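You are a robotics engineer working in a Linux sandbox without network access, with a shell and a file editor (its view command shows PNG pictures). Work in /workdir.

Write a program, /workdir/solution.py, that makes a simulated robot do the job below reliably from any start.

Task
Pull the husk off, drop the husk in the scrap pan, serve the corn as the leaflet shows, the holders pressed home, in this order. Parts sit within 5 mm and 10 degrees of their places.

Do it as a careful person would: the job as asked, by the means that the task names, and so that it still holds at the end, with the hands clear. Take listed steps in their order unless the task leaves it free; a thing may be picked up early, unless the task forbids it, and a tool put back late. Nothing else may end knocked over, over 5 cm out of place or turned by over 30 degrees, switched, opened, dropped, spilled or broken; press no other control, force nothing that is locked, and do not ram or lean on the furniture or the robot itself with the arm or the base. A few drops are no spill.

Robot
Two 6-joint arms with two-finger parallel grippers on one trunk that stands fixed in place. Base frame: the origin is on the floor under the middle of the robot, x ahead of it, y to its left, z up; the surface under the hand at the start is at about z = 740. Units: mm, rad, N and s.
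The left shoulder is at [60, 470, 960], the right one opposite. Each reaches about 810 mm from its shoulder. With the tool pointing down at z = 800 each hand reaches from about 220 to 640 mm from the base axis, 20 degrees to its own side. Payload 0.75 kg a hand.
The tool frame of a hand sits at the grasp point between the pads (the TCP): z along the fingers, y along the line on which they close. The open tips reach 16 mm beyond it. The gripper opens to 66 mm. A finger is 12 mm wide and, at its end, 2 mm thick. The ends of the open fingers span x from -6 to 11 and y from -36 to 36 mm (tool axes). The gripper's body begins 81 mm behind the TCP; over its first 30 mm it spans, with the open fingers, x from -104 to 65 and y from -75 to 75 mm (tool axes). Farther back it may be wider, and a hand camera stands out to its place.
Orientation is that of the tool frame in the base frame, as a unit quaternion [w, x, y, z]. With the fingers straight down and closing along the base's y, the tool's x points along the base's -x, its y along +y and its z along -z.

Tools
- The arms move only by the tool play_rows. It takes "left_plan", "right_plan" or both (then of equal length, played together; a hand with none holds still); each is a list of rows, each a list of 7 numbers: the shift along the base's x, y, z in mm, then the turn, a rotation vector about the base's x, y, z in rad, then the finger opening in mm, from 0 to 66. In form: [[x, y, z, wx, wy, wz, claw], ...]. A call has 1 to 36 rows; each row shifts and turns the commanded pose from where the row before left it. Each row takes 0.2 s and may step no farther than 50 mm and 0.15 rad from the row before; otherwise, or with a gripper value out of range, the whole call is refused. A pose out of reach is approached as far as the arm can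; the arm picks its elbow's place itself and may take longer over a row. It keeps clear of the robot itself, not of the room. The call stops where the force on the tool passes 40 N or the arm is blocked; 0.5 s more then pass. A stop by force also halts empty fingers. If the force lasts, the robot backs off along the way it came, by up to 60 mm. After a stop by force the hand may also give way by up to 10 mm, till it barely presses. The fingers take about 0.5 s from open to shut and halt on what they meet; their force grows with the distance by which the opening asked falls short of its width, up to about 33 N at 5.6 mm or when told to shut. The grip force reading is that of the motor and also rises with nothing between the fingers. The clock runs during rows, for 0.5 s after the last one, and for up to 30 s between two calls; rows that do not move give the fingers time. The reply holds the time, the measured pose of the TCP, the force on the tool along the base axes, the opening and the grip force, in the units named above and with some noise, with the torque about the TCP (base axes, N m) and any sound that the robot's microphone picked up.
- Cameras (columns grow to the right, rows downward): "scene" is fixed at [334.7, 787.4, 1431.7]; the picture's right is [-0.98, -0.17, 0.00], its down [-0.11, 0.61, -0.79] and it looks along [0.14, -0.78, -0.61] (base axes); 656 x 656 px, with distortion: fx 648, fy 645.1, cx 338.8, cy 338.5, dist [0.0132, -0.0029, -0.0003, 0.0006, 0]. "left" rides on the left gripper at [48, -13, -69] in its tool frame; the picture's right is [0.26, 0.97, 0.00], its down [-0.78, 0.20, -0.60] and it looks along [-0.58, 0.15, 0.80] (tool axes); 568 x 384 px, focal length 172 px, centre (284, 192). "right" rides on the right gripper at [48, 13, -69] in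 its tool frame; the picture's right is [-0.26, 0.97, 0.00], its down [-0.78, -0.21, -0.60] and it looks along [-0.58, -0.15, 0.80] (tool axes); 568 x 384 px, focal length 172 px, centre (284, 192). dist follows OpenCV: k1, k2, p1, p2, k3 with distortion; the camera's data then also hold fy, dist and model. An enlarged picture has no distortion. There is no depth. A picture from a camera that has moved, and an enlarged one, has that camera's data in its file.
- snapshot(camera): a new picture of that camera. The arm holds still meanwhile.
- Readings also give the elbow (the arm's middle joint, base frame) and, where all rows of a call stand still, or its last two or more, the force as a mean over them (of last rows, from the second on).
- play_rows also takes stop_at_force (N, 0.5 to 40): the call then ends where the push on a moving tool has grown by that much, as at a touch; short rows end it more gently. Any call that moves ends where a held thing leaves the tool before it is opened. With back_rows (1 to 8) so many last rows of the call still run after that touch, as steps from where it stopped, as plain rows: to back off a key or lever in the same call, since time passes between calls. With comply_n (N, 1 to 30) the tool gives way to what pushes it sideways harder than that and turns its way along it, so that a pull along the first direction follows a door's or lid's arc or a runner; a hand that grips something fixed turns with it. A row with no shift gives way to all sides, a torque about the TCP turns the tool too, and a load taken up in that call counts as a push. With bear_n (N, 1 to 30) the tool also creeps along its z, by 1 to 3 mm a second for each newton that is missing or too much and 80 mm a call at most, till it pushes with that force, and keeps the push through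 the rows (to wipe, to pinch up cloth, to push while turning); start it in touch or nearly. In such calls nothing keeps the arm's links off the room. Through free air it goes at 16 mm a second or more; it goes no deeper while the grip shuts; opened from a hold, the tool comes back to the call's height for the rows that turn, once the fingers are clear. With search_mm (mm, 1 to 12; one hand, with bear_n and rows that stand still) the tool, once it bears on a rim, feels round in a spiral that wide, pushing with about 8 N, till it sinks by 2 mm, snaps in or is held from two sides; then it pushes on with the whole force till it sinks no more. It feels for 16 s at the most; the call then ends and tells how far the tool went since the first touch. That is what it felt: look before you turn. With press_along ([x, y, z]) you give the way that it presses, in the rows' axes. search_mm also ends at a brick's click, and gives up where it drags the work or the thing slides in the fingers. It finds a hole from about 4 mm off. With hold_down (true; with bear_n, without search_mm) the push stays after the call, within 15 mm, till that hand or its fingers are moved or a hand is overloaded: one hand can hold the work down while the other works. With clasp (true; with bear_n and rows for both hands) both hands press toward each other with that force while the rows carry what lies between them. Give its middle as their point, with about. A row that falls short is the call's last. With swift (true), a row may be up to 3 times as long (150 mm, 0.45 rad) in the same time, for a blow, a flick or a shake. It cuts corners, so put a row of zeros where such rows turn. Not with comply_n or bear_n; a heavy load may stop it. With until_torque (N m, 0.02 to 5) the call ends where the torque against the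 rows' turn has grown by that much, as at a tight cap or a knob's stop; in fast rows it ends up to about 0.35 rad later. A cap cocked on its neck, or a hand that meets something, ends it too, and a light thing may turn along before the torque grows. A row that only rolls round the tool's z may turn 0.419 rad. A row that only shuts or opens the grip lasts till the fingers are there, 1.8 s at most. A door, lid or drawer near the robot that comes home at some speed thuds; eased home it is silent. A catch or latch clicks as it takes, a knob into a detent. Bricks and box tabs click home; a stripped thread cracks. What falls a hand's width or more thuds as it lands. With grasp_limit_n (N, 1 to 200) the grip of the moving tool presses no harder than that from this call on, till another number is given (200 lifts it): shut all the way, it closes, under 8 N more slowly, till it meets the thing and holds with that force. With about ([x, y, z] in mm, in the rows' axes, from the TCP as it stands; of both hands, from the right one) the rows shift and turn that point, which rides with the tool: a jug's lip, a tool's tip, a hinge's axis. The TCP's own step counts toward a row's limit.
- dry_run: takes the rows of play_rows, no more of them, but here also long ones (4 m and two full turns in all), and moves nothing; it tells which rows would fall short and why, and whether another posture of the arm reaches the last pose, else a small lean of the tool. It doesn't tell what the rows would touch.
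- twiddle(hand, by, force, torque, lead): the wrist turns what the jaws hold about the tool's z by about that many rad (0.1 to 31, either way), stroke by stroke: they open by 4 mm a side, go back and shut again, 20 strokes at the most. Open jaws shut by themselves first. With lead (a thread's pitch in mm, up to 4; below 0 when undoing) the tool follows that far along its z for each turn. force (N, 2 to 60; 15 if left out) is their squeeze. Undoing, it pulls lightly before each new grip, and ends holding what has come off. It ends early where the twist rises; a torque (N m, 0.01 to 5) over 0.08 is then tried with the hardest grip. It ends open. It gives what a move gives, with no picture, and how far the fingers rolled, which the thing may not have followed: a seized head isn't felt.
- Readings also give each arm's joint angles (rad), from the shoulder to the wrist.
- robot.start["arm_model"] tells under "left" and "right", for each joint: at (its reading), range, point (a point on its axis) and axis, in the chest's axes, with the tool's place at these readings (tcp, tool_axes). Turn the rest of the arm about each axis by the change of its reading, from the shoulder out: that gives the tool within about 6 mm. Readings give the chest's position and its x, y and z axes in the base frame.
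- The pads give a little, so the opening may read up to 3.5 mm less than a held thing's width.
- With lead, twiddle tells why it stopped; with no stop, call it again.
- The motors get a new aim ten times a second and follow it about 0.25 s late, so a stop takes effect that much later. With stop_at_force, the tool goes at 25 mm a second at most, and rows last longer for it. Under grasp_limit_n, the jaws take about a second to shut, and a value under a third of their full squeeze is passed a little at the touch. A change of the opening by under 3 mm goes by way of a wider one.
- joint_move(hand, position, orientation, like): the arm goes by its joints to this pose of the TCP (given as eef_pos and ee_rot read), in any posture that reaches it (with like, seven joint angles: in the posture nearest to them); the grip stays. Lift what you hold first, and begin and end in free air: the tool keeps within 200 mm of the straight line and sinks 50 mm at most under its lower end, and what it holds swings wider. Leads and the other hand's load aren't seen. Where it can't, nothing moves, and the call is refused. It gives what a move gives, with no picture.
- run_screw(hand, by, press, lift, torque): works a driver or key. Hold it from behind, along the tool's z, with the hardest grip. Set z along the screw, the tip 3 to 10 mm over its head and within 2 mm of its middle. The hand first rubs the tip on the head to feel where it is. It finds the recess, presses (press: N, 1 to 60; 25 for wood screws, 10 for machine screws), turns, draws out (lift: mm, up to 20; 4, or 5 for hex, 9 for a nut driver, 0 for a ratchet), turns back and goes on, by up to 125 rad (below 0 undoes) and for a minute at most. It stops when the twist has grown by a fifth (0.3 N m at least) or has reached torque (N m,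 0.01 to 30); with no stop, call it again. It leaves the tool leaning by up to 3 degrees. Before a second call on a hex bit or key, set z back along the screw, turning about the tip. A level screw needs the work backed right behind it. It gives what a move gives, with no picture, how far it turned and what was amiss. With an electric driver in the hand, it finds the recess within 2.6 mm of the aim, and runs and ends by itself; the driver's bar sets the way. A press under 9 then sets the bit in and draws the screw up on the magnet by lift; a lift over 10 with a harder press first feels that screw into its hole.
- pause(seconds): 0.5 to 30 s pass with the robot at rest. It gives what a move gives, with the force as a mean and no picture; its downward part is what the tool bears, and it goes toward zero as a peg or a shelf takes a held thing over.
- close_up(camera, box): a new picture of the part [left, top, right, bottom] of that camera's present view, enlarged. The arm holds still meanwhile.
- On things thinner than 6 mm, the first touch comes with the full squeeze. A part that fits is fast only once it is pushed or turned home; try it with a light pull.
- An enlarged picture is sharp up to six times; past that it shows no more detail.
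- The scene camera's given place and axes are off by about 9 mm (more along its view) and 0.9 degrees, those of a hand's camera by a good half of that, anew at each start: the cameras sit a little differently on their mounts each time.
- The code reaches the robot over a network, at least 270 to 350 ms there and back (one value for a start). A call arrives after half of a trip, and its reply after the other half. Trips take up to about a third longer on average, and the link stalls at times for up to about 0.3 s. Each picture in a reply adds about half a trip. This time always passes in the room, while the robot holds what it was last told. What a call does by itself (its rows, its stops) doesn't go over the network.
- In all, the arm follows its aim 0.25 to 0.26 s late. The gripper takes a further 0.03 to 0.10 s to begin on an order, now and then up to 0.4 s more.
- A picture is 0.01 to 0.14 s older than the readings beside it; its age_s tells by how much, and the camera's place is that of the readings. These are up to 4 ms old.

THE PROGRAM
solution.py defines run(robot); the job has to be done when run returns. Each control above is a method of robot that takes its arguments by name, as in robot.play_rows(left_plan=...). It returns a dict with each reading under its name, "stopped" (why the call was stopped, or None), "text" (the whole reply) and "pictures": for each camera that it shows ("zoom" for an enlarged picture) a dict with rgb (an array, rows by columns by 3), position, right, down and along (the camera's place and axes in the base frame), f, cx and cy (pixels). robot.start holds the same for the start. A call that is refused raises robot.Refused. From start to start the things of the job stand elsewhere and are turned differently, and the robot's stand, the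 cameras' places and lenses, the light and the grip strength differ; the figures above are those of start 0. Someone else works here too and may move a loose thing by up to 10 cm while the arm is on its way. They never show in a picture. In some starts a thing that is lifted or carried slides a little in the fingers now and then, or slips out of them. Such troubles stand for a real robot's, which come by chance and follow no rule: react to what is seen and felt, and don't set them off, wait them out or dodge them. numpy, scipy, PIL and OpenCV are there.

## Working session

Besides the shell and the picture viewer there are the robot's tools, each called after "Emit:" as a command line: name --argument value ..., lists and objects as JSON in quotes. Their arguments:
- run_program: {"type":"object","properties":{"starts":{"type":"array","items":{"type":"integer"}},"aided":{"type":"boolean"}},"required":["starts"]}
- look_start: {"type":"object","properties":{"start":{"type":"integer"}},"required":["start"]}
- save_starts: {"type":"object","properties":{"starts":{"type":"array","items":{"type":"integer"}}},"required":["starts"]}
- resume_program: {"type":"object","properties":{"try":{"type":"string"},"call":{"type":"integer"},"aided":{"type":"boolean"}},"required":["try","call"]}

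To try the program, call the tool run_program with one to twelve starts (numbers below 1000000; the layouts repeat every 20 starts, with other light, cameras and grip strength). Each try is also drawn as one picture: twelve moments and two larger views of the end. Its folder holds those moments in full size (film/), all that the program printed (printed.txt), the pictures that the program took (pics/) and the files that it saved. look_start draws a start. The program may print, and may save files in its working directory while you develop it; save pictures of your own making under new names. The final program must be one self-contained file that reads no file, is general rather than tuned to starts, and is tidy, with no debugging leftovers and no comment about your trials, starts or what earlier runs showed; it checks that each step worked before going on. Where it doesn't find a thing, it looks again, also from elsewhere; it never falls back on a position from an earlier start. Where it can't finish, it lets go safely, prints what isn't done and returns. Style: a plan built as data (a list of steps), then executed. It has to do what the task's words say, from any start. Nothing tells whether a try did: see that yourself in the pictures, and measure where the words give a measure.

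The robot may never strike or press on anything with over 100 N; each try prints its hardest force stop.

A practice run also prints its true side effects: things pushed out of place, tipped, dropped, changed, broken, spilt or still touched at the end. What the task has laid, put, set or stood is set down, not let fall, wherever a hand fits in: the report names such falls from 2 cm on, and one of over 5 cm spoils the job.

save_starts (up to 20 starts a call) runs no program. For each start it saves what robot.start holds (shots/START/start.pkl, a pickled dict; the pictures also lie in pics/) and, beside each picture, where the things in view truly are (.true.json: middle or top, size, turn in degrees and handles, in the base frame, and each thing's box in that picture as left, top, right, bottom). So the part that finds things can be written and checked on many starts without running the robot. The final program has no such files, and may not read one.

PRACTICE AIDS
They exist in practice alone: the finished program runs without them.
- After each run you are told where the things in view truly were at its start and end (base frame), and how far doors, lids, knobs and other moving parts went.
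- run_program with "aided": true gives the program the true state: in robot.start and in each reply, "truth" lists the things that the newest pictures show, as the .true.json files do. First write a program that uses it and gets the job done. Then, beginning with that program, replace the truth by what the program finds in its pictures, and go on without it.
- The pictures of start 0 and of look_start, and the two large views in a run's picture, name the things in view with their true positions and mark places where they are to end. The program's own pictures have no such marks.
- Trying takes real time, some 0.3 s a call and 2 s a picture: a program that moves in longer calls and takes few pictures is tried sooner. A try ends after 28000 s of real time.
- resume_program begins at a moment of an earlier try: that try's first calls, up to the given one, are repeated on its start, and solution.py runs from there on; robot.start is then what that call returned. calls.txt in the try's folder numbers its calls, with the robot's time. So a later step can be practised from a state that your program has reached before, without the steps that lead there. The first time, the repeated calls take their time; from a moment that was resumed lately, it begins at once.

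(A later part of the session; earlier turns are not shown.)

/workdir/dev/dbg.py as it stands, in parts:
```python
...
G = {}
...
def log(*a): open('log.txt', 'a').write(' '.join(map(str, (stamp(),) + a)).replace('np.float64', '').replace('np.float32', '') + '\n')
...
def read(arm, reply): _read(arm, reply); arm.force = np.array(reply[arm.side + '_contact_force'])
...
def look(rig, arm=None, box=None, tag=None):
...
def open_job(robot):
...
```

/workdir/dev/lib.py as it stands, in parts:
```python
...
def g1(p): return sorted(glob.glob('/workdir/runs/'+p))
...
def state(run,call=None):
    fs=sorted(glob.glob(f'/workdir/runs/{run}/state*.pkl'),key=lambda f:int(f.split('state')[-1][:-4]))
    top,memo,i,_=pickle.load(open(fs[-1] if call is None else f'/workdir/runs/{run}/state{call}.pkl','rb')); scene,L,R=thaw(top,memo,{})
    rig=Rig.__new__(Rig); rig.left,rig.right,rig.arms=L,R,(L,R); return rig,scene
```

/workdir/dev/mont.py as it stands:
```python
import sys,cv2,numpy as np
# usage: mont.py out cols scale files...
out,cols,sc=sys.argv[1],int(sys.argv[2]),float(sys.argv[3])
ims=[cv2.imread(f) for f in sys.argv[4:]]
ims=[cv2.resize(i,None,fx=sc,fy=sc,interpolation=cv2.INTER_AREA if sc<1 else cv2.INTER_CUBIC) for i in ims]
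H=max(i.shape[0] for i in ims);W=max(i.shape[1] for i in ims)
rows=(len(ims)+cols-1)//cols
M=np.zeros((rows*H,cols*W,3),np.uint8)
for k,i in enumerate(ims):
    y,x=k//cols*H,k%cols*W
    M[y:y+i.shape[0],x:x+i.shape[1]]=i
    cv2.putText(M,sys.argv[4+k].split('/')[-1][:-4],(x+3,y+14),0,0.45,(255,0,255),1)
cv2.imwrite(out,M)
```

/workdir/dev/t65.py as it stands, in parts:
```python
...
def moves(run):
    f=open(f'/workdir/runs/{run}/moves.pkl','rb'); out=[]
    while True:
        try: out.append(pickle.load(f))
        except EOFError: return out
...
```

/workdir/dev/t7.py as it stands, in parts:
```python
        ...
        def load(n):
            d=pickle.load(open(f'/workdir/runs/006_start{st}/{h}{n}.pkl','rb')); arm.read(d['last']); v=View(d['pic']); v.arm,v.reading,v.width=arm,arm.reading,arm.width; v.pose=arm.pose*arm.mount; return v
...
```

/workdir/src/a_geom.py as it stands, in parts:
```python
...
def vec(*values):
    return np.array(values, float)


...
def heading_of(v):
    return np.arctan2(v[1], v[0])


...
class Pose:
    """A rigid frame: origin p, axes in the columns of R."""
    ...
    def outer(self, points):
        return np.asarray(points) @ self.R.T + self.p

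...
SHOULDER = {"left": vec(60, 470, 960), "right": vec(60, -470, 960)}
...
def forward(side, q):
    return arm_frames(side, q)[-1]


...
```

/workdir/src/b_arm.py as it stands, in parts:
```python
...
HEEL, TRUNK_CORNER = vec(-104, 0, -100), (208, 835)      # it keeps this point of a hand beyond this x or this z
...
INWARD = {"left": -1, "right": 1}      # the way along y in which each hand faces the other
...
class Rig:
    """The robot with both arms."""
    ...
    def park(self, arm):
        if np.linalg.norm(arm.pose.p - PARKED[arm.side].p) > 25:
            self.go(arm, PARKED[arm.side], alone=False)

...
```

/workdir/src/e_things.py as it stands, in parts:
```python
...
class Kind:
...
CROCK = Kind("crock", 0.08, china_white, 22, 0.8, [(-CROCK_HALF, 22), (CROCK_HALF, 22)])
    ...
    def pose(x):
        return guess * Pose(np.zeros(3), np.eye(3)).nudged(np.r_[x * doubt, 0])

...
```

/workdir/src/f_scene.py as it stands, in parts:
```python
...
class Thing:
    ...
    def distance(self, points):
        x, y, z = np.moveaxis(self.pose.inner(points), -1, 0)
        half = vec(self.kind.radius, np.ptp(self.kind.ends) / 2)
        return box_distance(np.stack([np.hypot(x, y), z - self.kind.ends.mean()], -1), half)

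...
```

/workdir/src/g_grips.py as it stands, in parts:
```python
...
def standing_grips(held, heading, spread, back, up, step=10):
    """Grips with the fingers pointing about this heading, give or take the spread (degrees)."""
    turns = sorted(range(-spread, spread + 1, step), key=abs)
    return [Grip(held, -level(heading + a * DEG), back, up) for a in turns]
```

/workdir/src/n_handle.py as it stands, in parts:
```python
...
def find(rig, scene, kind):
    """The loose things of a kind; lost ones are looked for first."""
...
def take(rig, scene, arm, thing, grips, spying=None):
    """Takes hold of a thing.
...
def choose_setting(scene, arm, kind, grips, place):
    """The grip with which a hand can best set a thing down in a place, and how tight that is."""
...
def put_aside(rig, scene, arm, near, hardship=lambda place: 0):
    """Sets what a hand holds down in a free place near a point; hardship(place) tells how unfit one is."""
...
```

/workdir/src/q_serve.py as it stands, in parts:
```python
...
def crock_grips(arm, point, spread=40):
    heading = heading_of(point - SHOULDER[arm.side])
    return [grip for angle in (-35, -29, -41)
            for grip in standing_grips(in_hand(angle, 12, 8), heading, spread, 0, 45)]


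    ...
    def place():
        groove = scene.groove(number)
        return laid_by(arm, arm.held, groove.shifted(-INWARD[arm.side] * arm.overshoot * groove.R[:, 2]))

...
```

```bash
cd /workdir && cat src/b_arm.py
```

```text
# ---------------------------------------------------------------- arm control

SAG = vec(0, 2.75, 2.0, 22, 22, 22) / 1000        # rad per N m of gravity
SLACK = vec(5.5, 3.5, 8, 2.0, 1.8, 5.0) / 1000    # rad by which a joint trails its command
SLACK_PER_TORQUE = vec(0, 1.23, 0, 0, 0, 0) / 1000
JOINT_READINGS = [0, 1, 3, 4, 5, 6]
HAND_CORNERS = np.array([(x, s * y, z) for s in (-1, 1) for x, y, z in
                         [(3, 36, 16), (65, 35, -78), (-102, 25, -96), (-111, 25, -117), (25, 75, -81),
                          (-25, 75, -81), (45, 45, -210), (-45, 45, -210)]])
WRIST_OVER_TRUNK = ([150, 204, 205], [900, 866, 0])      # at these x, the robot keeps its wrists above these z
HEEL, TRUNK_CORNER = vec(-104, 0, -100), (208, 835)      # it keeps this point of a hand beyond this x or this z
SAFE_Z = TABLE + 105      # nothing within reach on the table is as high
INWARD = {"left": -1, "right": 1}      # the way along y in which each hand faces the other
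PARKED = {side: Pose(vec(340, -330 * way, 950), tool_axes(way * 90 * DEG, 10 * DEG)) for side, way in INWARD.items()}


class Arm:
    """One arm: its calibration, its readings, and commands that allow for sag and friction."""

    def __init__(self, side, reply):
        self.side = side
        self.offset = np.zeros(6)      # true joint angles less their readings
        self.drift = np.zeros(6)       # what sag and friction do beyond their model
        self.way = np.zeros(6)         # the way in which each joint last moved
        self.thing = self.held = None  # what the hand holds, and its pose in the tool's frame
        self.bound = False             # what it holds is fast to something else
        self.rise = 0.6                # mm above a hole at which its spikes go in
        self.overshoot = 1.5           # mm by which the cobs that it lays end up too far from its side
        self.gains = np.ones(3)        # for the red, green and blue of its camera
        self.astray = True             # the robot's command is not known exactly
        self.read(reply)
        self.claw = min(66.0, self.width)
        self.command = self.aim = self.reading.copy()      # what the robot is told, and where that should lead
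        self.trim = np.zeros(3)        # the shift by which errors have been made up for since the last long move
        self.lens = View(reply["pictures"][side])
        self.mount = self.given_mount = self.read_pose.inverse() * self.lens.pose

    def read(self, reply):
        w, x, y, z = reply[self.side + "_ee_rot"]
        self.read_pose = Pose(reply[self.side + "_eef_pos"], Rotation.from_quat([x, y, z, w]).as_matrix())
        self.reading = np.array(reply[self.side + "_joint angles"])[JOINT_READINGS]
        self.width = reply[self.side + "_gripper_width"]
        # The reading of the TCP is finer than those of the joints.
        J, rest = jacobian(self.side, self.reading), self.read_pose.p - forward(self.side, self.reading).p
        self.reading += J.T @ np.linalg.solve(J @ J.T + 80 ** 2 * np.eye(3), rest)

    @property
    def q(self):
        return self.reading + self.offset

    @property
    def pose(self):
        """Where the tool truly is."""
        return forward(self.side, self.q)

    def solve(self, pose, margin=0.05):
        """True joint angles for a pose, or None if it is not well within reach."""
        q = inverse(self.side, pose)
        if q is None or q[4] < 0.15 or q[2] < 0.37 + margin:
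            return None
        read = q - self.offset
        x, _, z = arm_frames(self.side, read)[3]
        if z < np.interp(x, *WRIST_OVER_TRUNK) or np.all(pose.outer(HEEL)[[0, 2]] < TRUNK_CORNER):
            return None
        return q if np.all(read > JOINT_LOW + margin) and np.all(read < JOINT_HIGH - margin) else None

    def spare(self, pose):
        """How much farther out than a pose the hand can reach, up to 30 mm; below 0 if it falls short."""
        outward = unit((pose.p - SHOULDER[self.side]) * [1, 1, 0])
        return next((mm for mm in range(30, -30, -2) if self.solve(pose.shifted(mm * outward)) is not None), -30)

    def line(self, *poses, start=None):
        """Joint path that takes the tool in straight lines through these poses."""
        path = [self.q if start is None else start]
        for pose in poses:
            first = forward(self.side, path[-1])
            span = np.linalg.norm(pose.p - first.p) / 12 + np.linalg.norm(rotvec(pose.R @ first.R.T)) / 0.06
            for t in np.linspace(0, 1, int(span) + 2)[1:]:
                q = inverse(self.side, first.towards(pose, t))
                if q is None or np.abs(q - path[-1]).max() > 1.0:
                    raise Trouble(f"the {self.side} hand cannot follow a line to {pose.p.round()}")
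                path.append(q)
        return path

    def lowest(self, pose):
        cargo = [self.held.outer(self.thing.kind.points)] if self.thing else []
        return pose.outer(np.vstack([HAND_CORNERS, *cargo]))[:, 2].min()

    def raised(self, pose, floor=SAFE_Z):
        """The pose lifted until the hand clears the floor, and drawn in if it must be."""
        pose = pose.shifted(UP * max(0, floor - self.lowest(pose)))
        inward = unit((SHOULDER[self.side] - pose.p) * [1, 1, 0])
        for mm in range(0, 100, 4):
            if self.solve(pose.shifted(mm * inward), 0.02) is not None:
                return pose.shifted(mm * inward)
        raise Trouble(f"the {self.side} hand cannot pass over {pose.p.round()}")

    def route(self, pose, floor=SAFE_Z):
        """Joint path to a pose: straight up, over everything on the table, and straight down."""
        if self.solve(pose, 0.02) is None:
            raise Trouble(f"the {self.side} hand cannot reach {pose.p.round()}")
        path = self.line(self.raised(self.pose, floor))
        first, last = path[-1], inverse(self.side, self.raised(pose, floor))
        for q in np.linspace(first, last, int(np.abs(last - first).max() / 0.1) + 2)[1:]:
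            path.append(inverse(self.side, self.raised(forward(self.side, q), floor)))
        return path + self.line(pose, start=last)[1:]

    def lag(self, q, way):
        """How far the command must lie beyond joint angles q while the joints move in these ways."""
        torque = joint_torques(self.side, q, load=self.thing.kind.mass if self.thing else 0)
        return -SAG * torque + way * (SLACK + SLACK_PER_TORQUE * np.abs(torque))

    def timed(self, path, speed):
        """Resamples a joint path into one point a row, easing in and out."""
        dense = [path[0]]
        for q in path[1:]:
            dense += list(np.linspace(dense[-1], q, int(np.abs(q - dense[-1]).max() / 0.05) + 2)[1:])
        poses = [forward(self.side, q) for q in dense]
        steps = [max(np.linalg.norm(b.p - a.p) / (speed / 5), np.linalg.norm(rotvec(b.R @ a.R.T)) / 0.115,
                     np.abs(qb - qa).max() / 0.16, 1e-6)
                 for a, b, qa, qb in zip(poses, poses[1:], dense, dense[1:])]
        rows = np.r_[0, np.cumsum(steps)]
        count = int(np.ceil(rows[-1] + 1.8))
        pace = np.minimum(np.minimum(0.55 * np.arange(1, count + 1), 0.3 * np.arange(count, 0, -1)), 1)
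        return [np.array([np.interp(t, rows, column) for column in np.array(dense).T])
                for t in np.cumsum(pace) / pace.sum() * rows[-1]]

    def commands(self, points):
        """The commanded joint angles that make the arm pass through these true ones."""
        out = []
        for before, q in zip([self.q] + points, points):
            self.way = np.where(np.abs(q - before) > 2e-4, np.sign(q - before), self.way)
            out.append(q - self.offset + self.drift + self.lag(q, self.way))
        self.aim, self.trim = points[-1], np.zeros(3)
        return out

    def step(self, change):
        """The command that moves the joints by a small change, across their slack if they turn back."""
        way = np.where(np.abs(change) > 3e-4, np.sign(change), self.way)
        command = self.command + change + self.lag(self.q, way) - self.lag(self.q, self.way)
        self.way = way
        return command

    def amended(self, change, shift):
        """Adds a small shift of the tool to a change of the joints.

        The wrist, which has little slack, does most of it; the other joints turn back only if they must."""
        J = jacobian(self.side, self.q)
        roll = 100 * vec(0, 0, 0, np.cos(self.q[4]), 0, 1)
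        costs, wanted = np.vstack([J, roll, np.diag([100, 100, 100, 10, 10, 3])]), np.r_[shift, np.zeros(7)]
        way = np.where(np.abs(change) > 3e-4, np.sign(change), self.way) * [1, 1, 1, 0, 0, 0]
        more = lsq_linear(costs, wanted, (np.where(way > 0, -change, -1), np.where(way < 0, -change, 1)), "bvls").x
        if np.linalg.norm(J @ more - shift) > 0.2 + 0.4 * np.linalg.norm(shift):
            more = np.linalg.lstsq(costs, wanted, rcond=None)[0]
        return change + more

    @property
    def error(self):
        """How far the tool, or what it holds, is from where it should be."""
        point = self.held.p if self.thing else np.zeros(3)
        return self.pose.outer(point) - forward(self.side, self.aim).outer(point)

    def steer(self, pose, pressing=np.zeros(3)):
        """The command for a short step to a pose. It makes up for the error, except in the way that it presses.

        A small error is made up for only in part, since the joints stick and then slip."""
        aim = inverse(self.side, pose)
        if aim is None:
            raise Trouble(f"the {self.side} hand cannot reach {pose.p.round()}")
        error = self.error - (self.error @ pressing) * pressing
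        trim = np.clip(self.trim - 0.8 * error + 0.5 * np.clip(error, -1.2, 1.2), -7, 7)
        change = self.amended(aim - self.aim, trim - self.trim)
        self.aim, self.trim = aim, trim
        return self.step(change)

    def learn(self, before):
        """After a move through free air: notes what the model missed in the joints that have moved."""
        missed = self.command - self.reading - self.lag(self.q, self.way)
        moved = (self.q - before) * self.way > 0.001
        self.drift = np.clip(np.where(moved, 0.3 * self.drift + 0.7 * missed, self.drift), -0.03, 0.03)

    def rows(self, commands):
        """Rows for play_rows that lead from the present command through these."""
        out = []
        for q in commands:
            a, b = forward(self.side, self.command), forward(self.side, q)
            step = np.r_[b.p - a.p, rotvec(b.R @ a.R.T)]
            parts = int(max(np.linalg.norm(step[:3]) / 49, np.linalg.norm(step[3:]) / 0.148)) + 1
            out += [[*map(float, step / parts), float(self.claw)]] * parts
            self.command = q
        return out


class Rig:
    """The robot with both arms."""

    def __init__(self, robot):
        self.robot = robot
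        self.left, self.right = Arm("left", robot.start), Arm("right", robot.start)
        self.arms = (self.left, self.right)
        self.snaps = 0      # how many have been heard

    def note(self, reply):
        for arm in self.arms:
            arm.read(reply)
        self.snaps += reply["text"].count("snap")

    def sync(self, arm, q):
        """Moves by the joints to true angles q, after which the command is known exactly."""
        command = q - arm.offset + arm.lag(q, 0)
        pose = forward(arm.side, command)
        x, y, z, w = Rotation.from_matrix(pose.R).as_quat()
        self.note(self.robot.joint_move(hand=arm.side, position=pose.p.tolist(), orientation=[w, x, y, z],
                                        like=np.insert(command, 2, 0).tolist()))
        arm.command, arm.aim, arm.way, arm.astray = command, q, np.zeros(6), False

    def play(self, commands, hold=0):
        """Plays the commands of one or both arms together; hold adds rows that stand still."""
        plans = {arm: arm.rows(qs) for arm, qs in commands.items()}
        length = max(len(rows) for rows in plans.values()) + hold
        for arm, rows in plans.items():
            rows += [[0.0] * 6 + [float(arm.claw)]] * (length - len(rows))
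        for first in range(0, length, 36):
            reply = self.robot.play_rows(**{arm.side + "_plan": rows[first:first + 36] for arm, rows in plans.items()})
            self.note(reply)
            if reply["stopped"] or "out of reach" in reply["text"]:
                for arm in plans:
                    arm.command, arm.astray = arm.reading + arm.drift + arm.lag(arm.q, 0), True
                raise Trouble(f"a move was cut short: {reply['stopped'] or 'out of reach'}")

    def ease(self, commands):
        """Takes one or both arms to commands that lie close by."""
        self.play({arm: [arm.command + (q - arm.command) * t for t in (0.5, 0.9, 1)] for arm, q in commands.items()})

    def follow(self, paths, speed=170, free=True):
        """Takes one or both arms along joint paths; free tells that they touch nothing."""
        before = {arm: arm.q for arm in paths}
        points = {arm: arm.timed(path, speed) for arm, path in paths.items()}
        self.play({arm: arm.commands(qs) for arm, qs in points.items()})
        for arm, qs in points.items():
            if free:
                arm.learn(qs[-4] if len(qs) > 6 else before[arm])

    def move(self, arm, *poses, speed=170, free=True):
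        self.follow({arm: arm.line(*poses)}, speed, free)

    def go(self, arm, pose, alone=True):
        """Takes a hand to a pose by way of free air; the other one gives way unless they work together."""
        if alone:
            self.give_way(arm, pose)
        if arm.astray:
            self.move(arm, arm.raised(arm.pose), speed=100, free=False)
            self.sync(arm, arm.q)
        self.follow({arm: arm.route(pose)}, 200)

    def give_way(self, arm, pose):
        """Parks the other hand if it is near a pose to which this one will go."""
        if (self.other(arm).pose.p[1] - pose.p[1]) * INWARD[arm.side] < 270:
            self.park(self.other(arm))

    def park(self, arm):
        if np.linalg.norm(arm.pose.p - PARKED[arm.side].p) > 25:
            self.go(arm, PARKED[arm.side], alone=False)

    def other(self, arm):
        return self.left if arm is self.right else self.right

    def settle(self, arm, pose):
        """Corrects what friction has left of the error to a pose."""
        for within in (1.5, 1.5, 1.7, 2, 2.4, 2.8):
            if np.linalg.norm(arm.error) < within:
                break
            self.ease({arm: arm.steer(pose)})

    def grip(self, arm, width):
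        """Opens or shuts the fingers and returns the opening."""
        arm.claw = width
        self.play({arm: []}, hold=1)
        return arm.width

    def look(self, arm=None, box=None):
        """A picture from a hand's camera (with its true pose) or from the scene camera."""
        name = arm.side if arm else "scene"
        if box is None:
            picture = self.robot.snapshot(camera=name)["pictures"][name]
        else:
            picture = self.robot.close_up(camera=name, box=[int(b) for b in box])["pictures"]["zoom"]
        view = View(picture)
        if arm:
            reading = inverse(arm.side, view.pose * arm.given_mount.inverse())
            arm.reading = arm.reading if reading is None else reading
            view.arm, view.reading, view.width = arm, arm.reading, arm.width
            view.pose = arm.pose * arm.mount
            view.balance(arm.gains)
            if arm.thing:
                view.cargo = (arm.pose * arm.held).outer(arm.thing.kind.points)
        return view

    def look_closely(self, arm, points):
        """An enlarged picture of the place round these points."""
        pixels = arm.lens.pixel((arm.pose * arm.mount).inner(points))
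        size = vec(arm.lens.breadth, arm.lens.height)
        half = size / 2 * np.clip((np.ptp(pixels, axis=0) / size).max(), 0.2, 1)
        middle = np.clip((pixels.min(0) + pixels.max(0)) / 2, half, size - half)
        return self.look(arm, np.r_[middle - half, middle + half])
```

```bash
cd /workdir && python3 dev/mont.py dev/m1.png 2 1.2 runs/050_start170/v096*.png runs/050_start170/v103*.png runs/050_start170/v115*.png runs/050_start170/film/10_812s.png; grep -h -A9 "aside \[3[01][0-9]\. 1[5-9]" runs/0[345]*/log.txt | grep "aside\|set down" | cut -c1-100 | paste - - | head -50
```

```text
[838s #471] aside [314. 178. 770.] [0. 0. 1.]	[860s #481] set down 6 [-0.5  0.3  1.4] [ 0.5 -0.2  0.7]
[793s #422] aside [314. 190. 770.] [0. 0. 1.]	[815s #431] set down 8 [-0.2 -0.   1.4] [-3.  -9.9 -0.1]
[792s #422] aside [314. 178. 770.] [0. 0. 1.]	[892s #540] aside [314. 184. 770.] [0. 0. 1.]
[921s #551] set down 4 [0.5 0.4 0. ] [-1.7 -3.5  0.9]	[855s #476] aside [314. 178. 770.] [0. 0. 1.]
[876s #485] set down 8 [-0.  -0.3  1.3] [0.  2.2 0.7]	[1420s #740] aside [314. 178. 770.] [0. 0. 1.]
[838s #457] aside [314. 190. 770.] [0. 0. 1.]	[860s #465] set down 10 [-0.1  0.3  0.7] [ -4.2 -10.8   0.8]
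[815s #447] aside [314. 178. 770.] [0. 0. 1.]	[814s #445] aside [314. 184. 770.] [0. 0. 1.]
[845s #457] set down 4 [-0.4  0.6  0.3] [-2.8 -4.7  0.9]	[938s #549] aside [314. 178. 770.] [0. 0. 1.]
[857s #447] aside [314. 178. 770.] [0. 0. 1.]	[862s #464] aside [314. 184. 770.] [0. 0. 1.]
[818s #438] aside [314. 178. 770.] [0. 0. 1.]	[778s #427] aside [314. 190. 770.] [0. 0. 1.]
[800s #436] set down 8 [ 0.9  1.8 12.2] [-2.5 -4.8  5.3]	[1121s #582] aside [314. 178. 770.] [0. 0. 1.]
[781s #425] aside [314. 178. 770.] [0. 0. 1.]	[816s #438] set down 4 [0.4 0.8 1.1] [-3.  -6.7  2.3]
```

View /workdir/dev/m1.png

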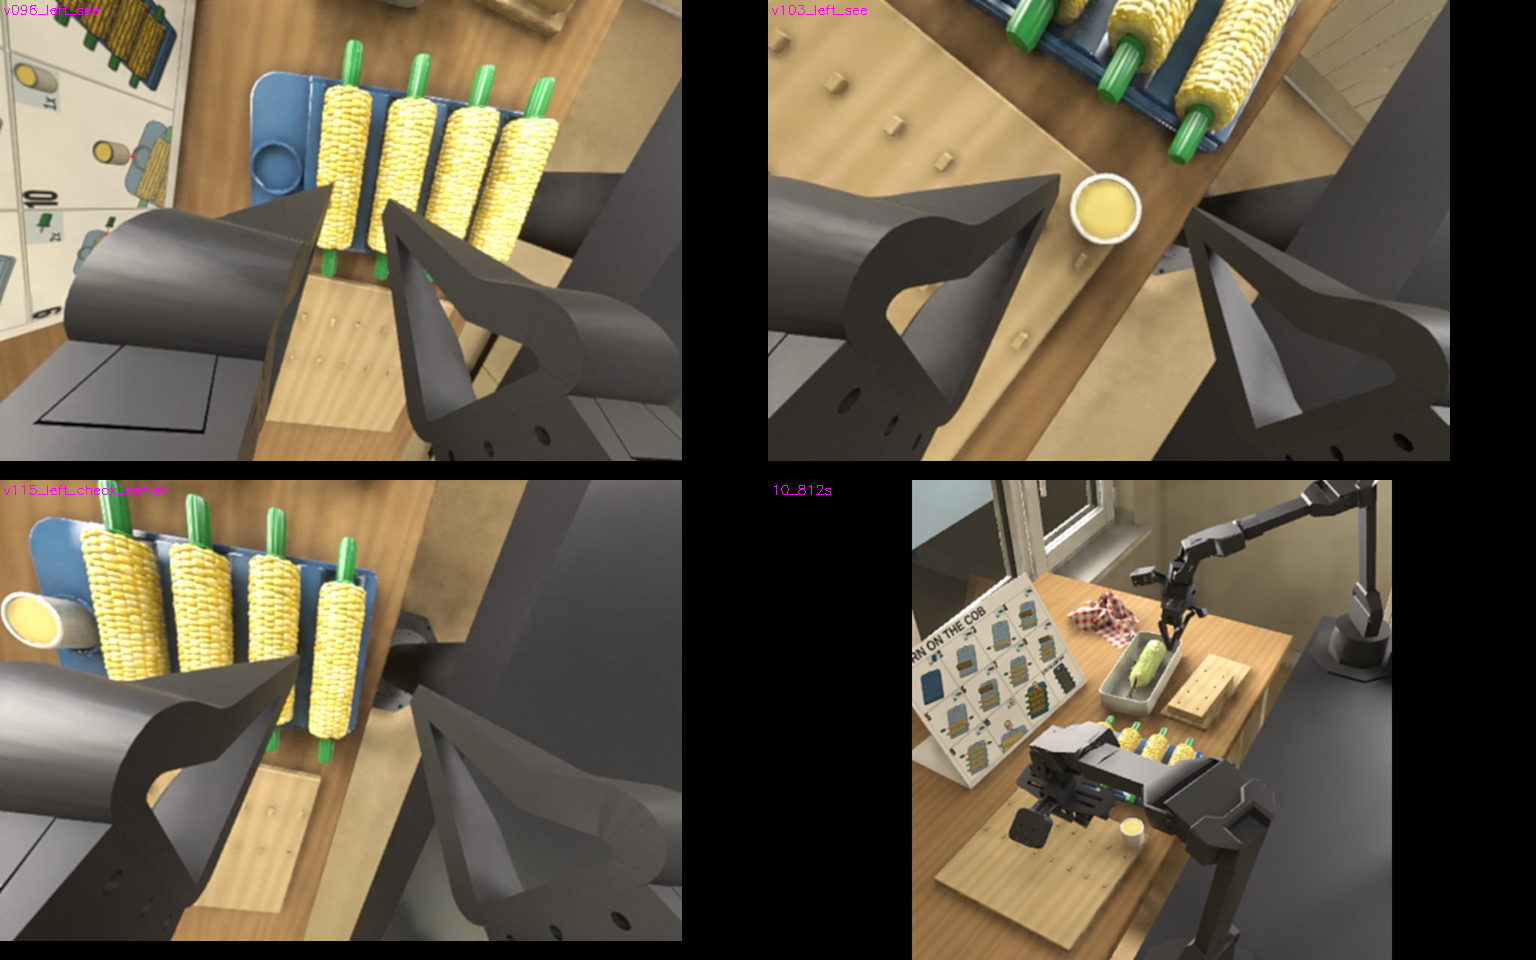

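```bash
cd /workdir && cat dev/r1.py dev/mk.sh && cat dev/inj.py | head -40 && cat runs/050_start170/calls.txt | sed -n 418,440p | cut -c1-150
```

```text
def run(robot):
    rig, scene, index = open_job(robot)
    failures = [0] * len(PLAN)
    while index < len(PLAN) and failures[index] < DEV_TRIES:
        name, action, *arguments = PLAN[index]
        mark(rig, scene, index); log('=====', name)
        scene.graze = min(0.5 + 0.5 * failures[index], 2.5)
        try: trouble = attempt(action, rig, scene, *arguments)
        except Exception as e:
            log(traceback.format_exc()); say('CRASH', name, repr(e)[:150]); return
        if trouble is None:
            index += 1; continue
        say('TROUBLE', name[:24], trouble if isinstance(trouble, Trouble) else 'CRASH ' + repr(trouble)[:150]); failures[index] += 1
        index -= isinstance(trouble, Setback)
        attempt(recover, rig, scene)
    say('done' if index == len(PLAN) else 'GAVE UP')
DEV_TRIES = 8
#!/bin/bash
cd /workdir; cat src/[a-y]_*.py dev/dbg.py "$@" > solution.py; python3 -m py_compile solution.py && wc -l solution.py

# ---- fault injection (development only): opens the fingers during a lift or a carry
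INJ = dict(p=dict(cob=0.12, holder=0.3, husk=0.5, crock=0.6), most=7, n=0, state={})
_get = Tap.__getattr__
def _getattr(s, n):
    f = _get(s, n)
    if n != 'play_rows': return f
    def g(**k):
        rig = G.get('rig')
        if 'rng' not in INJ: INJ['rng'] = np.random.default_rng(int(abs(np.sum(s.start['left_eef_pos'])) * 10) + int(s.start['clock']) + SEED)
        rng = INJ['rng']
        for arm in rig.arms if rig else ():
            rows = k.get(arm.side + '_plan'); st = INJ['state'].get(arm.side)
            if not arm.thing: INJ['state'].pop(arm.side, None); continue
            if not rows or arm.bound or arm.thing is rig.other(arm).thing or arm.thing.kind.name not in INJ['p']: continue
            if st is None or st['thing'] is not arm.thing:
                hit = rng.random() < INJ['p'][arm.thing.kind.name] and INJ['n'] < INJ['most'] and arm.pose.p[2] < 835
                st = INJ['state'][arm.side] = dict(thing=arm.thing, left=(30 if rng.random() < 0.7 else rng.uniform(30, 200)) if hit else np.inf)
            for i, r in enumerate(rows):
                st['left'] -= np.linalg.norm(r[:3])
                if st['left'] < 0:
                    st['left'] = np.inf; INJ['n'] += 1
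                    f(**{key: v[:i + 1] for key, v in k.items()})
                    out = f(**{arm.side + '_plan': [[0.0] * 6 + [min(66.0, arm.width + 14)]] * 2})
                    say('INJECT drop', arm.side, arm.thing.kind.name, np.array(out[arm.side + '_eef_pos']))
                    out = dict(f(**{arm.side + '_plan': [[0.0] * 6 + [0.0]] * 2}))
                    out['stopped'] = 'the held thing left the tool'
                    return out
        return f(**k)
    return g
Tap.__getattr__ = _getattr
SEED = 1
418 756.8 s close_up
419 757.4 s close_up
420 766.0 s play_rows
421 769.4 s play_rows
422 769.8 s snapshot
423 772.3 s play_rows
424 773.7 s play_rows
425 775.1 s play_rows
426 776.6 s play_rows
427 778.4 s play_rows
428 782.7 s play_rows
429 789.6 s play_rows
430 791.0 s play_rows
431 792.4 s play_rows
432 794.1 s play_rows
433 795.5 s play_rows
434 796.9 s play_rows
435 798.4 s play_rows
436 800.0 s play_rows
437 801.6 s play_rows
438 803.5 s play_rows
439 811.5 s play_rows
440 815.6 s play_rows
```

```bash
cd /workdir && cat > dev/x11.py <<'E'

_play2 = Rig.play
def play2(rig, commands, hold=0):
    try: _play2(rig, commands, hold)
    finally:
        if rig.right.pose.p[1] > -100:
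            v = rig.look(None, (280, 330, 520, 570), tag='watch')
            rig.look(rig.right, tag='hand')
            t = [(x['name'], x.get('middle')) for x in G.get('truth') or [] if 'cob' in x['name'] or 'corn' in x['name']]
            log('watch', v.name, rig.right.pose.p, rig.right.pose.outer(HEEL), rig.right.force, t)
Rig.play = play2
def run(robot):
    rig, scene, index = open_job(robot)
    crock = find(rig, scene, CROCK)[0]; other, arm = rig.right, rig.left
    ring = scene.ring(); held = choose_setting(scene, arm, CROCK, crock_grips(arm, ring.p), ring)[0].held
    def grips(place): return standing_grips(held, heading_of(place.p - SHOULDER[arm.side]), 40, 0, 45)
    take(rig, scene, other, crock, lambda place: crock_grips(other, place.p, 30))
    put_aside(rig, scene, other, vec(300, -100 * INWARD[arm.side], 0), lambda place: choose_setting(scene, arm, CROCK, grips(place), place)[1])
    rig.park(other)
    rig.look(None, (280, 330, 520, 570), tag='watch')
E
dev/mk.sh dev/x11.py
```

```text
2836 solution.py
```

Emit:
resume_program --try "050_start170" --call 419 --aided true

```text
start 170: the program ran to its end; ended at 827 s after 43 calls; force stops 0; side effects: none; picture: runs/051_start170/film.png
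truly, at the start (base frame, mm): husk middle [332.0, 328.0, 778.0], turned -94.0 degrees; scrap pan inside top [527.0, -266.0, 744.0], turned 96.0 degrees; corn server middle [439.0, 7.0, 749.0], turned -83.0 degrees; trimmed cob middle [329.0, 262.0, 778.0], turned 88.0 degrees; trimmed cob middle [406.0, 267.0, 774.0], turned -98.0 degrees; trimmed cob middle [483.0, 263.0, 774.0], turned -98.0 degrees; trimmed cob middle [560.0, 259.0, 774.0], turned -98.0 degrees; butter crock middle [358.0, -390.0, 770.0], turned -93.0 degrees; corn holder middle [345.0, -186.0, 786.0], turned -93.0 degrees; corn holder middle [343.0, -232.0, 786.0], turned -93.0 degrees; corn holder middle [340.0, -278.0, 786.0], turned -93.0 degrees; corn holder middle [338.0, -324.0, 786.0], turned -93.0 degrees; corn holder middle [393.0, -189.0, 786.0], turned -93.0 degrees; corn holder middle [391.0, -235.0, 786.0], turned -93.0 degrees; corn holder middle [388.0, -281.0, 786.0], turned -93.0 degrees; corn holder middle [386.0, -327.0, 786.0], turned -93.0 degrees
truly, at the end (base frame, mm): husk middle [524.0, -261.0, 771.0], turned 97.0 degrees; scrap pan inside top [527.0, -266.0, 744.0], turned 96.0 degrees; corn server middle [434.0, 26.0, 749.0], turned -83.0 degrees; trimmed cob middle [307.0, 20.0, 770.0], turned 7.0 degrees; trimmed cob middle [372.0, 17.0, 770.0], turned 7.0 degrees; trimmed cob middle [435.0, 26.0, 770.0], turned -2.0 degrees; trimmed cob middle [499.0, 33.0, 770.0], turned 7.0 degrees; butter crock middle [317.0, 194.0, 770.0], turned -47.0 degrees; corn holder middle [317.0, -65.0, 770.0], turned -173.0 degrees; corn holder middle [382.0, -68.0, 770.0], turned -173.0 degrees; corn holder middle [445.0, -59.0, 770.0], turned -173.0 degrees; corn holder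 middle [508.0, -51.0, 770.0], turned -174.0 degrees; corn holder middle [297.0, 104.0, 770.0], turned -173.0 degrees; corn holder middle [362.0, 101.0, 770.0], turned 6.0 degrees; corn holder middle [425.0, 110.0, 770.0], turned 7.0 degrees; holder board middle [363.0, -292.0, 758.0], turned -93.0 degrees
from /workdir/runs/050_start170/state419.pkl 0.7
```

```bash
cd /workdir && cut -c1-330 runs/051_start170/log.txt; python3 dev/mont.py dev/m1.png 4 0.6 $(ls runs/051_start170/v*watch.png | sed -n '1p;2p;3p;5p;8p;9p;11p;13p')
```

```text
[769s #422] see crock v102 [(0.98)] [-1.6  0.2  0.2]
[779s #428] shut right crock 42.4 [ 0.3  0.5 -1.3]
[779s #428] aside [314. 190. 770.] [0. 0. 1.]
[791s #432] watch v103_scene_watch [306.2 184.5 807. ] [224.   68.3 829.8] [-1.  -4.3  1.2] [('corn server', None), ('trimmed cob', None), ('trimmed cob', None), ('trimmed cob', None), ('trimmed cob', None), ('corn holder', None), ('corn holder', None), ('corn holder', None), ('corn holder', None), ('corn holder', None), ('corn 
[794s #435] watch v105_scene_watch [308.3 181.1 798.3] [225.1  66.1 823.8] [ -3.1 -10.    0.8] [('corn server', None), ('trimmed cob', None), ('trimmed cob', None), ('trimmed cob', None), ('trimmed cob', None), ('corn holder', None), ('corn holder', None), ('corn holder', None), ('corn holder', None), ('corn holder', None), ('co
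[796s #438] watch v107_scene_watch [309.2 183.2 798.3] [226.1  67.7 822.1] [-2.1 -6.3  4.3] [('corn server', None), ('trimmed cob', None), ('trimmed cob', None), ('trimmed cob', None), ('trimmed cob', None), ('corn holder', None), ('corn holder', None), ('corn holder', None), ('corn holder', None), ('corn holder', None), ('corn 
[796s #438] down 18.5 [-1.2 -1.6 -5.9] [-2.1 -6.3  4.3]
[798s #441] watch v109_scene_watch [309.8 184.  798. ] [226.5  68.5 821.3] [ -4.7 -11.    6.3] [('corn server', None), ('trimmed cob', None), ('trimmed cob', None), ('trimmed cob', None), ('trimmed cob', None), ('corn holder', None), ('corn holder', None), ('corn holder', None), ('corn holder', None), ('corn holder', None), ('co
[798s #441] down 16 [-0.5 -0.7 -3.6] [ -4.7 -11.    6.3]
[801s #444] watch v111_scene_watch [310.5 186.3 797.9] [227.3  70.4 819.3] [-0.8 -3.1  6.3] [('corn server', None), ('trimmed cob', None), ('trimmed cob', None), ('trimmed cob', None), ('trimmed cob', None), ('corn holder', None), ('corn holder', None), ('corn holder', None), ('corn holder', None), ('corn holder', None), ('corn 
[801s #444] down 14 [ 0.2  1.8 -1.7] [-0.8 -3.1  6.3]
[803s #447] watch v113_scene_watch [310.8 186.8 797.9] [227.3  70.9 818.7] [-2.3 -4.7  6.1] [('corn server', None), ('trimmed cob', None), ('trimmed cob', None), ('trimmed cob', None), ('trimmed cob', None), ('corn holder', None), ('corn holder', None), ('corn holder', None), ('corn holder', None), ('corn holder', None), ('corn 
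[803s #447] down 12 [0.6 2.3 0.3] [-2.3 -4.7  6.1]
[806s #450] watch v115_scene_watch [311.  186.9 797.8] [227.8  70.9 818.2] [1.3 5.2 9. ] [('corn server', None), ('trimmed cob', None), ('trimmed cob', None), ('trimmed cob', None), ('trimmed cob', None), ('corn holder', None), ('corn holder', None), ('corn holder', None), ('corn holder', None), ('corn holder', None), ('corn hol
[806s #450] down 10 [0.9 2.4 2.3] [1.3 5.2 9. ]
[808s #453] watch v117_scene_watch [310.8 186.1 797.7] [227.3  70.3 818.6] [-0.9 -1.   7.4] [('corn server', None), ('trimmed cob', None), ('trimmed cob', None), ('trimmed cob', None), ('trimmed cob', None), ('corn holder', None), ('corn holder', None), ('corn holder', None), ('corn holder', None), ('corn holder', None), ('corn 
[808s #453] down 8 [0.6 1.6 4.2] [-0.9 -1.   7.4]
[808s #453] set down 8 [ 0.6  1.6 12.2] [-0.9 -1.   7.4]
[811s #456] watch v119_scene_watch [309.7 180.8 787.4] [226.1  65.9 812.2] [-0.3  0.8  1.2] [('corn server', None), ('trimmed cob', None), ('trimmed cob', None), ('trimmed cob', None), ('trimmed cob', None), ('corn holder', None), ('corn holder', None), ('corn holder', None), ('corn holder', None), ('corn holder', None), ('corn 
[814s #459] watch v121_scene_watch [310.7 181.9 840.7] [226.7  67.1 864.3] [ 2.   5.2 -2.7] [('corn server', None), ('trimmed cob', None), ('trimmed cob', None), ('trimmed cob', None), ('trimmed cob', None), ('corn holder', None), ('corn holder', None), ('corn holder', None), ('corn holder', None), ('corn holder', None), ('corn 
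```

View /workdir/dev/m1.png

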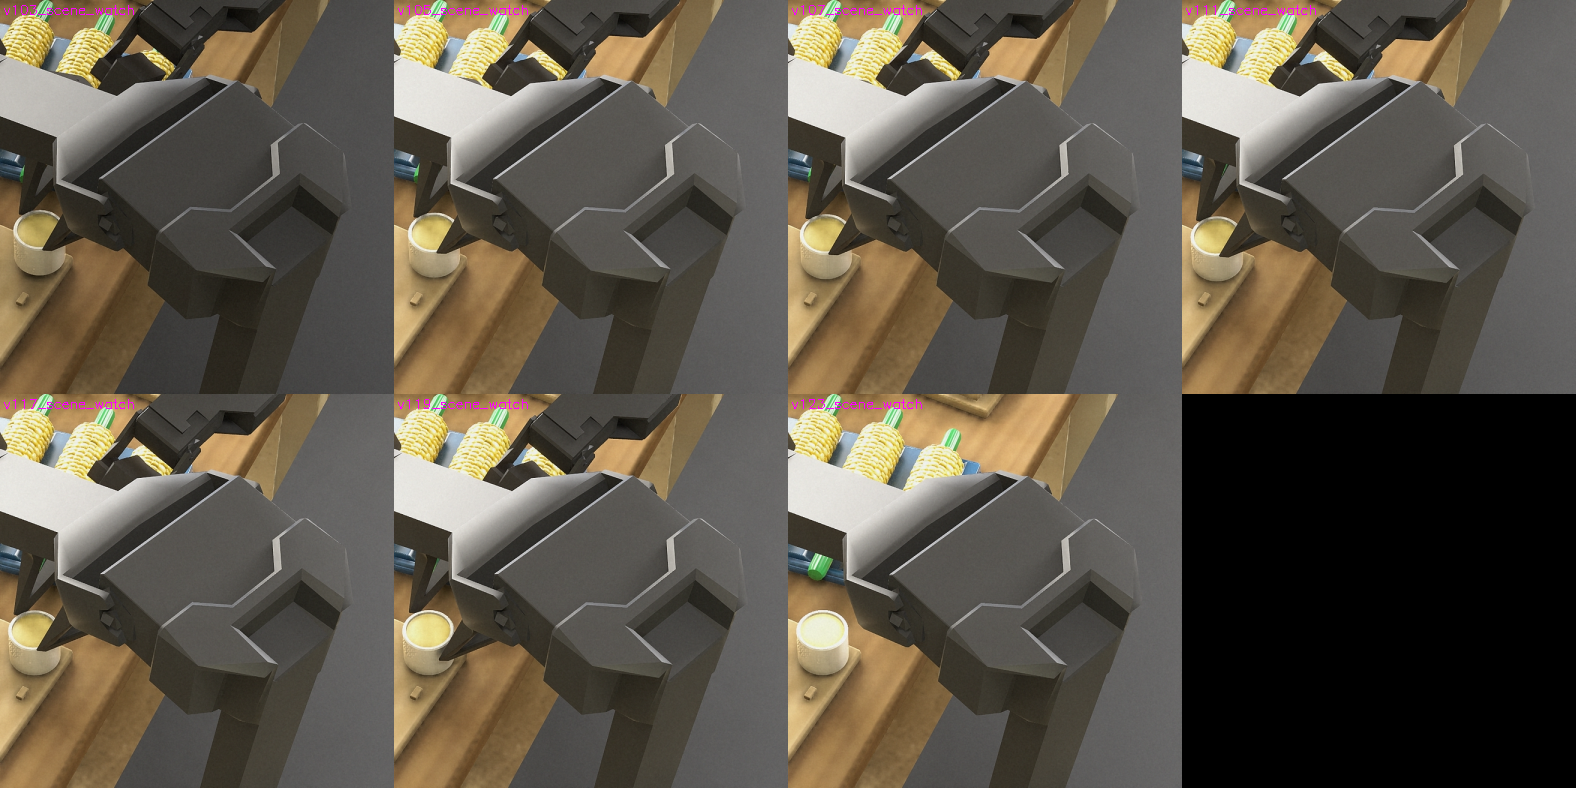

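```bash
cd /workdir/dev && cat > t116.py <<'E'
exec(open('lib.py').read())
for f in g1('051_start170/v*.pkl'):
    d=pickle.load(open(f,'rb'))
    t=d['truth'] or []
    s=[]
    for x in t:
        p=x.get('middle_mm') or x.get('middle') or [v for k,v in x.items() if 'middle' in k or 'top' in k][0]
        if ('cob' in x['name'] and p[0]<335) or 'crock' in x['name']: s.append((x['name'][-5:],p))
    print(f[-24:],s)
E
python3 t116.py | cut -c1-150; cd ..; python3 dev/mont.py dev/m1.png 3 0.9 runs/051_start170/v102*.png runs/051_start170/v104*.png runs/051_start170/v108*.png runs/051_start170/v118*.png runs/051_start170/v120*.png runs/051_start170/v122*.png
```

```text
rt170/v102_right_see.pkl [('crock', [752.0, 788.0])]
170/v103_scene_watch.pkl [('crock', [761.0, 797.0])]
t170/v104_right_hand.pkl [('crock', [761.0, 797.0])]
170/v105_scene_watch.pkl [('crock', [752.0, 788.0])]
t170/v106_right_hand.pkl [('crock', [752.0, 788.0])]
170/v107_scene_watch.pkl [('crock', [752.0, 788.0])]
t170/v108_right_hand.pkl [('crock', [752.0, 788.0])]
170/v109_scene_watch.pkl [('crock', [752.0, 788.0])]
t170/v110_right_hand.pkl [('crock', [752.0, 788.0])]
170/v111_scene_watch.pkl [('crock', [752.0, 788.0])]
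t170/v112_right_hand.pkl [('crock', [752.0, 788.0])]
170/v113_scene_watch.pkl [('crock', [752.0, 788.0])]
t170/v114_right_hand.pkl [('crock', [752.0, 788.0])]
170/v115_scene_watch.pkl [('crock', [752.0, 788.0])]
t170/v116_right_hand.pkl [('crock', [752.0, 788.0])]
170/v117_scene_watch.pkl [('crock', [752.0, 788.0])]
t170/v118_right_hand.pkl [('crock', [752.0, 788.0])]
170/v119_scene_watch.pkl [('crock', [752.0, 788.0])]
t170/v120_right_hand.pkl [('crock', [752.0, 788.0])]
170/v121_scene_watch.pkl [('crock', [752.0, 788.0])]
t170/v122_right_hand.pkl [('crock', [752.0, 788.0])]
170/v123_scene_watch.pkl [('crock', [752.0, 788.0])]
```

View /workdir/dev/m1.png

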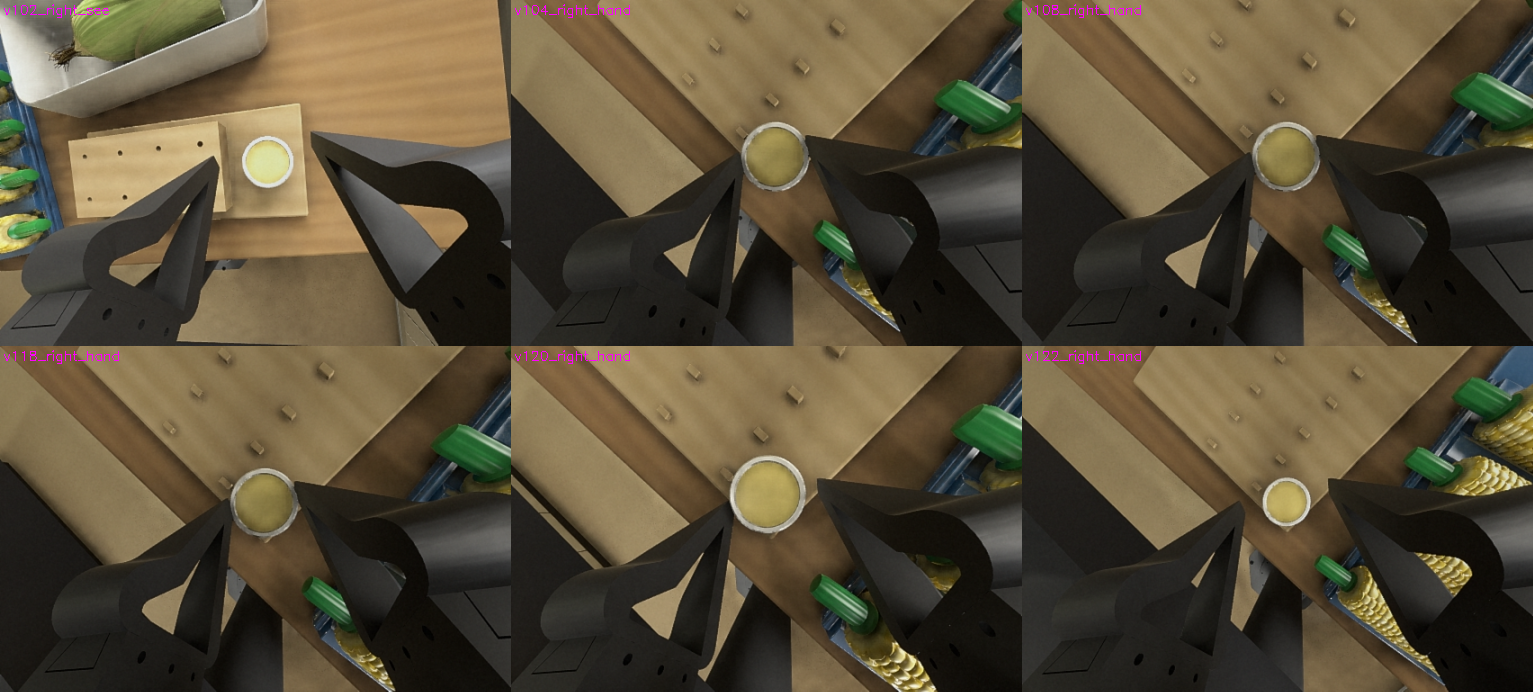

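```bash
cd /workdir/dev && cat > t116.py <<'E'
exec(open('lib.py').read())
for f in g1('051_start170/v*.pkl')[:5]:
    d=pickle.load(open(f,'rb'))
    print(f[-24:],[(x['name'][-5:],[v for k,v in x.items() if k.startswith('middle')]) for x in d['truth'] if 'cob' in x['name'] or 'crock' in x['name']])
print(d['truth'][0].keys())
rig,scene=state('050_start170',419); scene.graze=0.5
print([c.pose.p for c in scene.served])
ms=[]
with open('/workdir/runs/051_start170/moves.pkl','rb') as f:
    while True:
        try: ms.append(pickle.load(f))
        except EOFError: break
d=pickle.load(open('/workdir/runs/051_start170/v104_right_hand.pkl','rb')); held=Pose(*d['arms']['right']['held'])
arm=rig.right
for m in ms:
    if 'carry' in m['by'] or m['call'] in (429,430):
        print(m['by'],m['call'],len(m['cs']))
        for q in m['cs'][::2]:
            P=forward('right',q+m['offset'])*held
            print('  ',P.p, min(c.distance(P.outer(CROCK.points)).min() for c in scene.served).round(1))
E
python3 t116.py | cut -c1-250
```

```text
rt170/v102_right_see.pkl [('d cob', []), ('d cob', []), ('d cob', []), ('d cob', []), ('crock', [])]
170/v103_scene_watch.pkl [('d cob', []), ('d cob', []), ('d cob', []), ('d cob', []), ('crock', [])]
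t170/v104_right_hand.pkl [('d cob', []), ('d cob', []), ('d cob', []), ('d cob', []), ('crock', [])]
170/v105_scene_watch.pkl [('d cob', []), ('d cob', []), ('d cob', []), ('d cob', []), ('crock', [])]
t170/v106_right_hand.pkl [('d cob', []), ('d cob', []), ('d cob', []), ('d cob', []), ('crock', [])]
dict_keys(['name', 'centre', 'size', 'yaw', 'tilt', 'foot_top_z'])
[array([307.52,   8.16, 770.18]), array([371.2 ,  15.71, 770.29]), array([434.79,  24.89, 770.3 ]), array([498.79,  32.43, 770.28])]
['play2', 'follow', 'go'] 429 11
   [500.68 -61.85 923.7 ] 106.8
   [ 487.   -129.32  944.22] 145.4
   [ 456.5  -197.01  954.33] 189.1
   [ 413.44 -258.92  953.61] 230.6
   [ 364.35 -310.56  943.8 ] 265.1
   [ 339.11 -332.35  936.3 ] 278.4
['play2', 'follow', 'move'] 430 30
   [ 362.01 -388.26  788.63] 301.6
   [ 367.9  -385.6   817.23] 299.9
   [ 366.56 -372.5   828.6 ] 287.1
   [ 359.44 -319.99  823.51] 234.0
   [ 354.39 -266.84  823.88] 180.7
   [ 349.32 -213.87  824.5 ] 127.7
   [ 344.26 -160.99  825.39] 75.4
   [ 339.31 -108.18  826.58] 26.9
   [334.39 -55.45 828.06] 15.3
   [329.54  -2.85 829.83] 17.0
   [324.79  49.56 831.85] 19.0
   [320.03 101.7  834.06] 21.5
   [315.31 152.68 836.39] 52.9
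   [311.66 190.27 838.18] 88.1
   [310.31 197.86 814.08] 90.8
```

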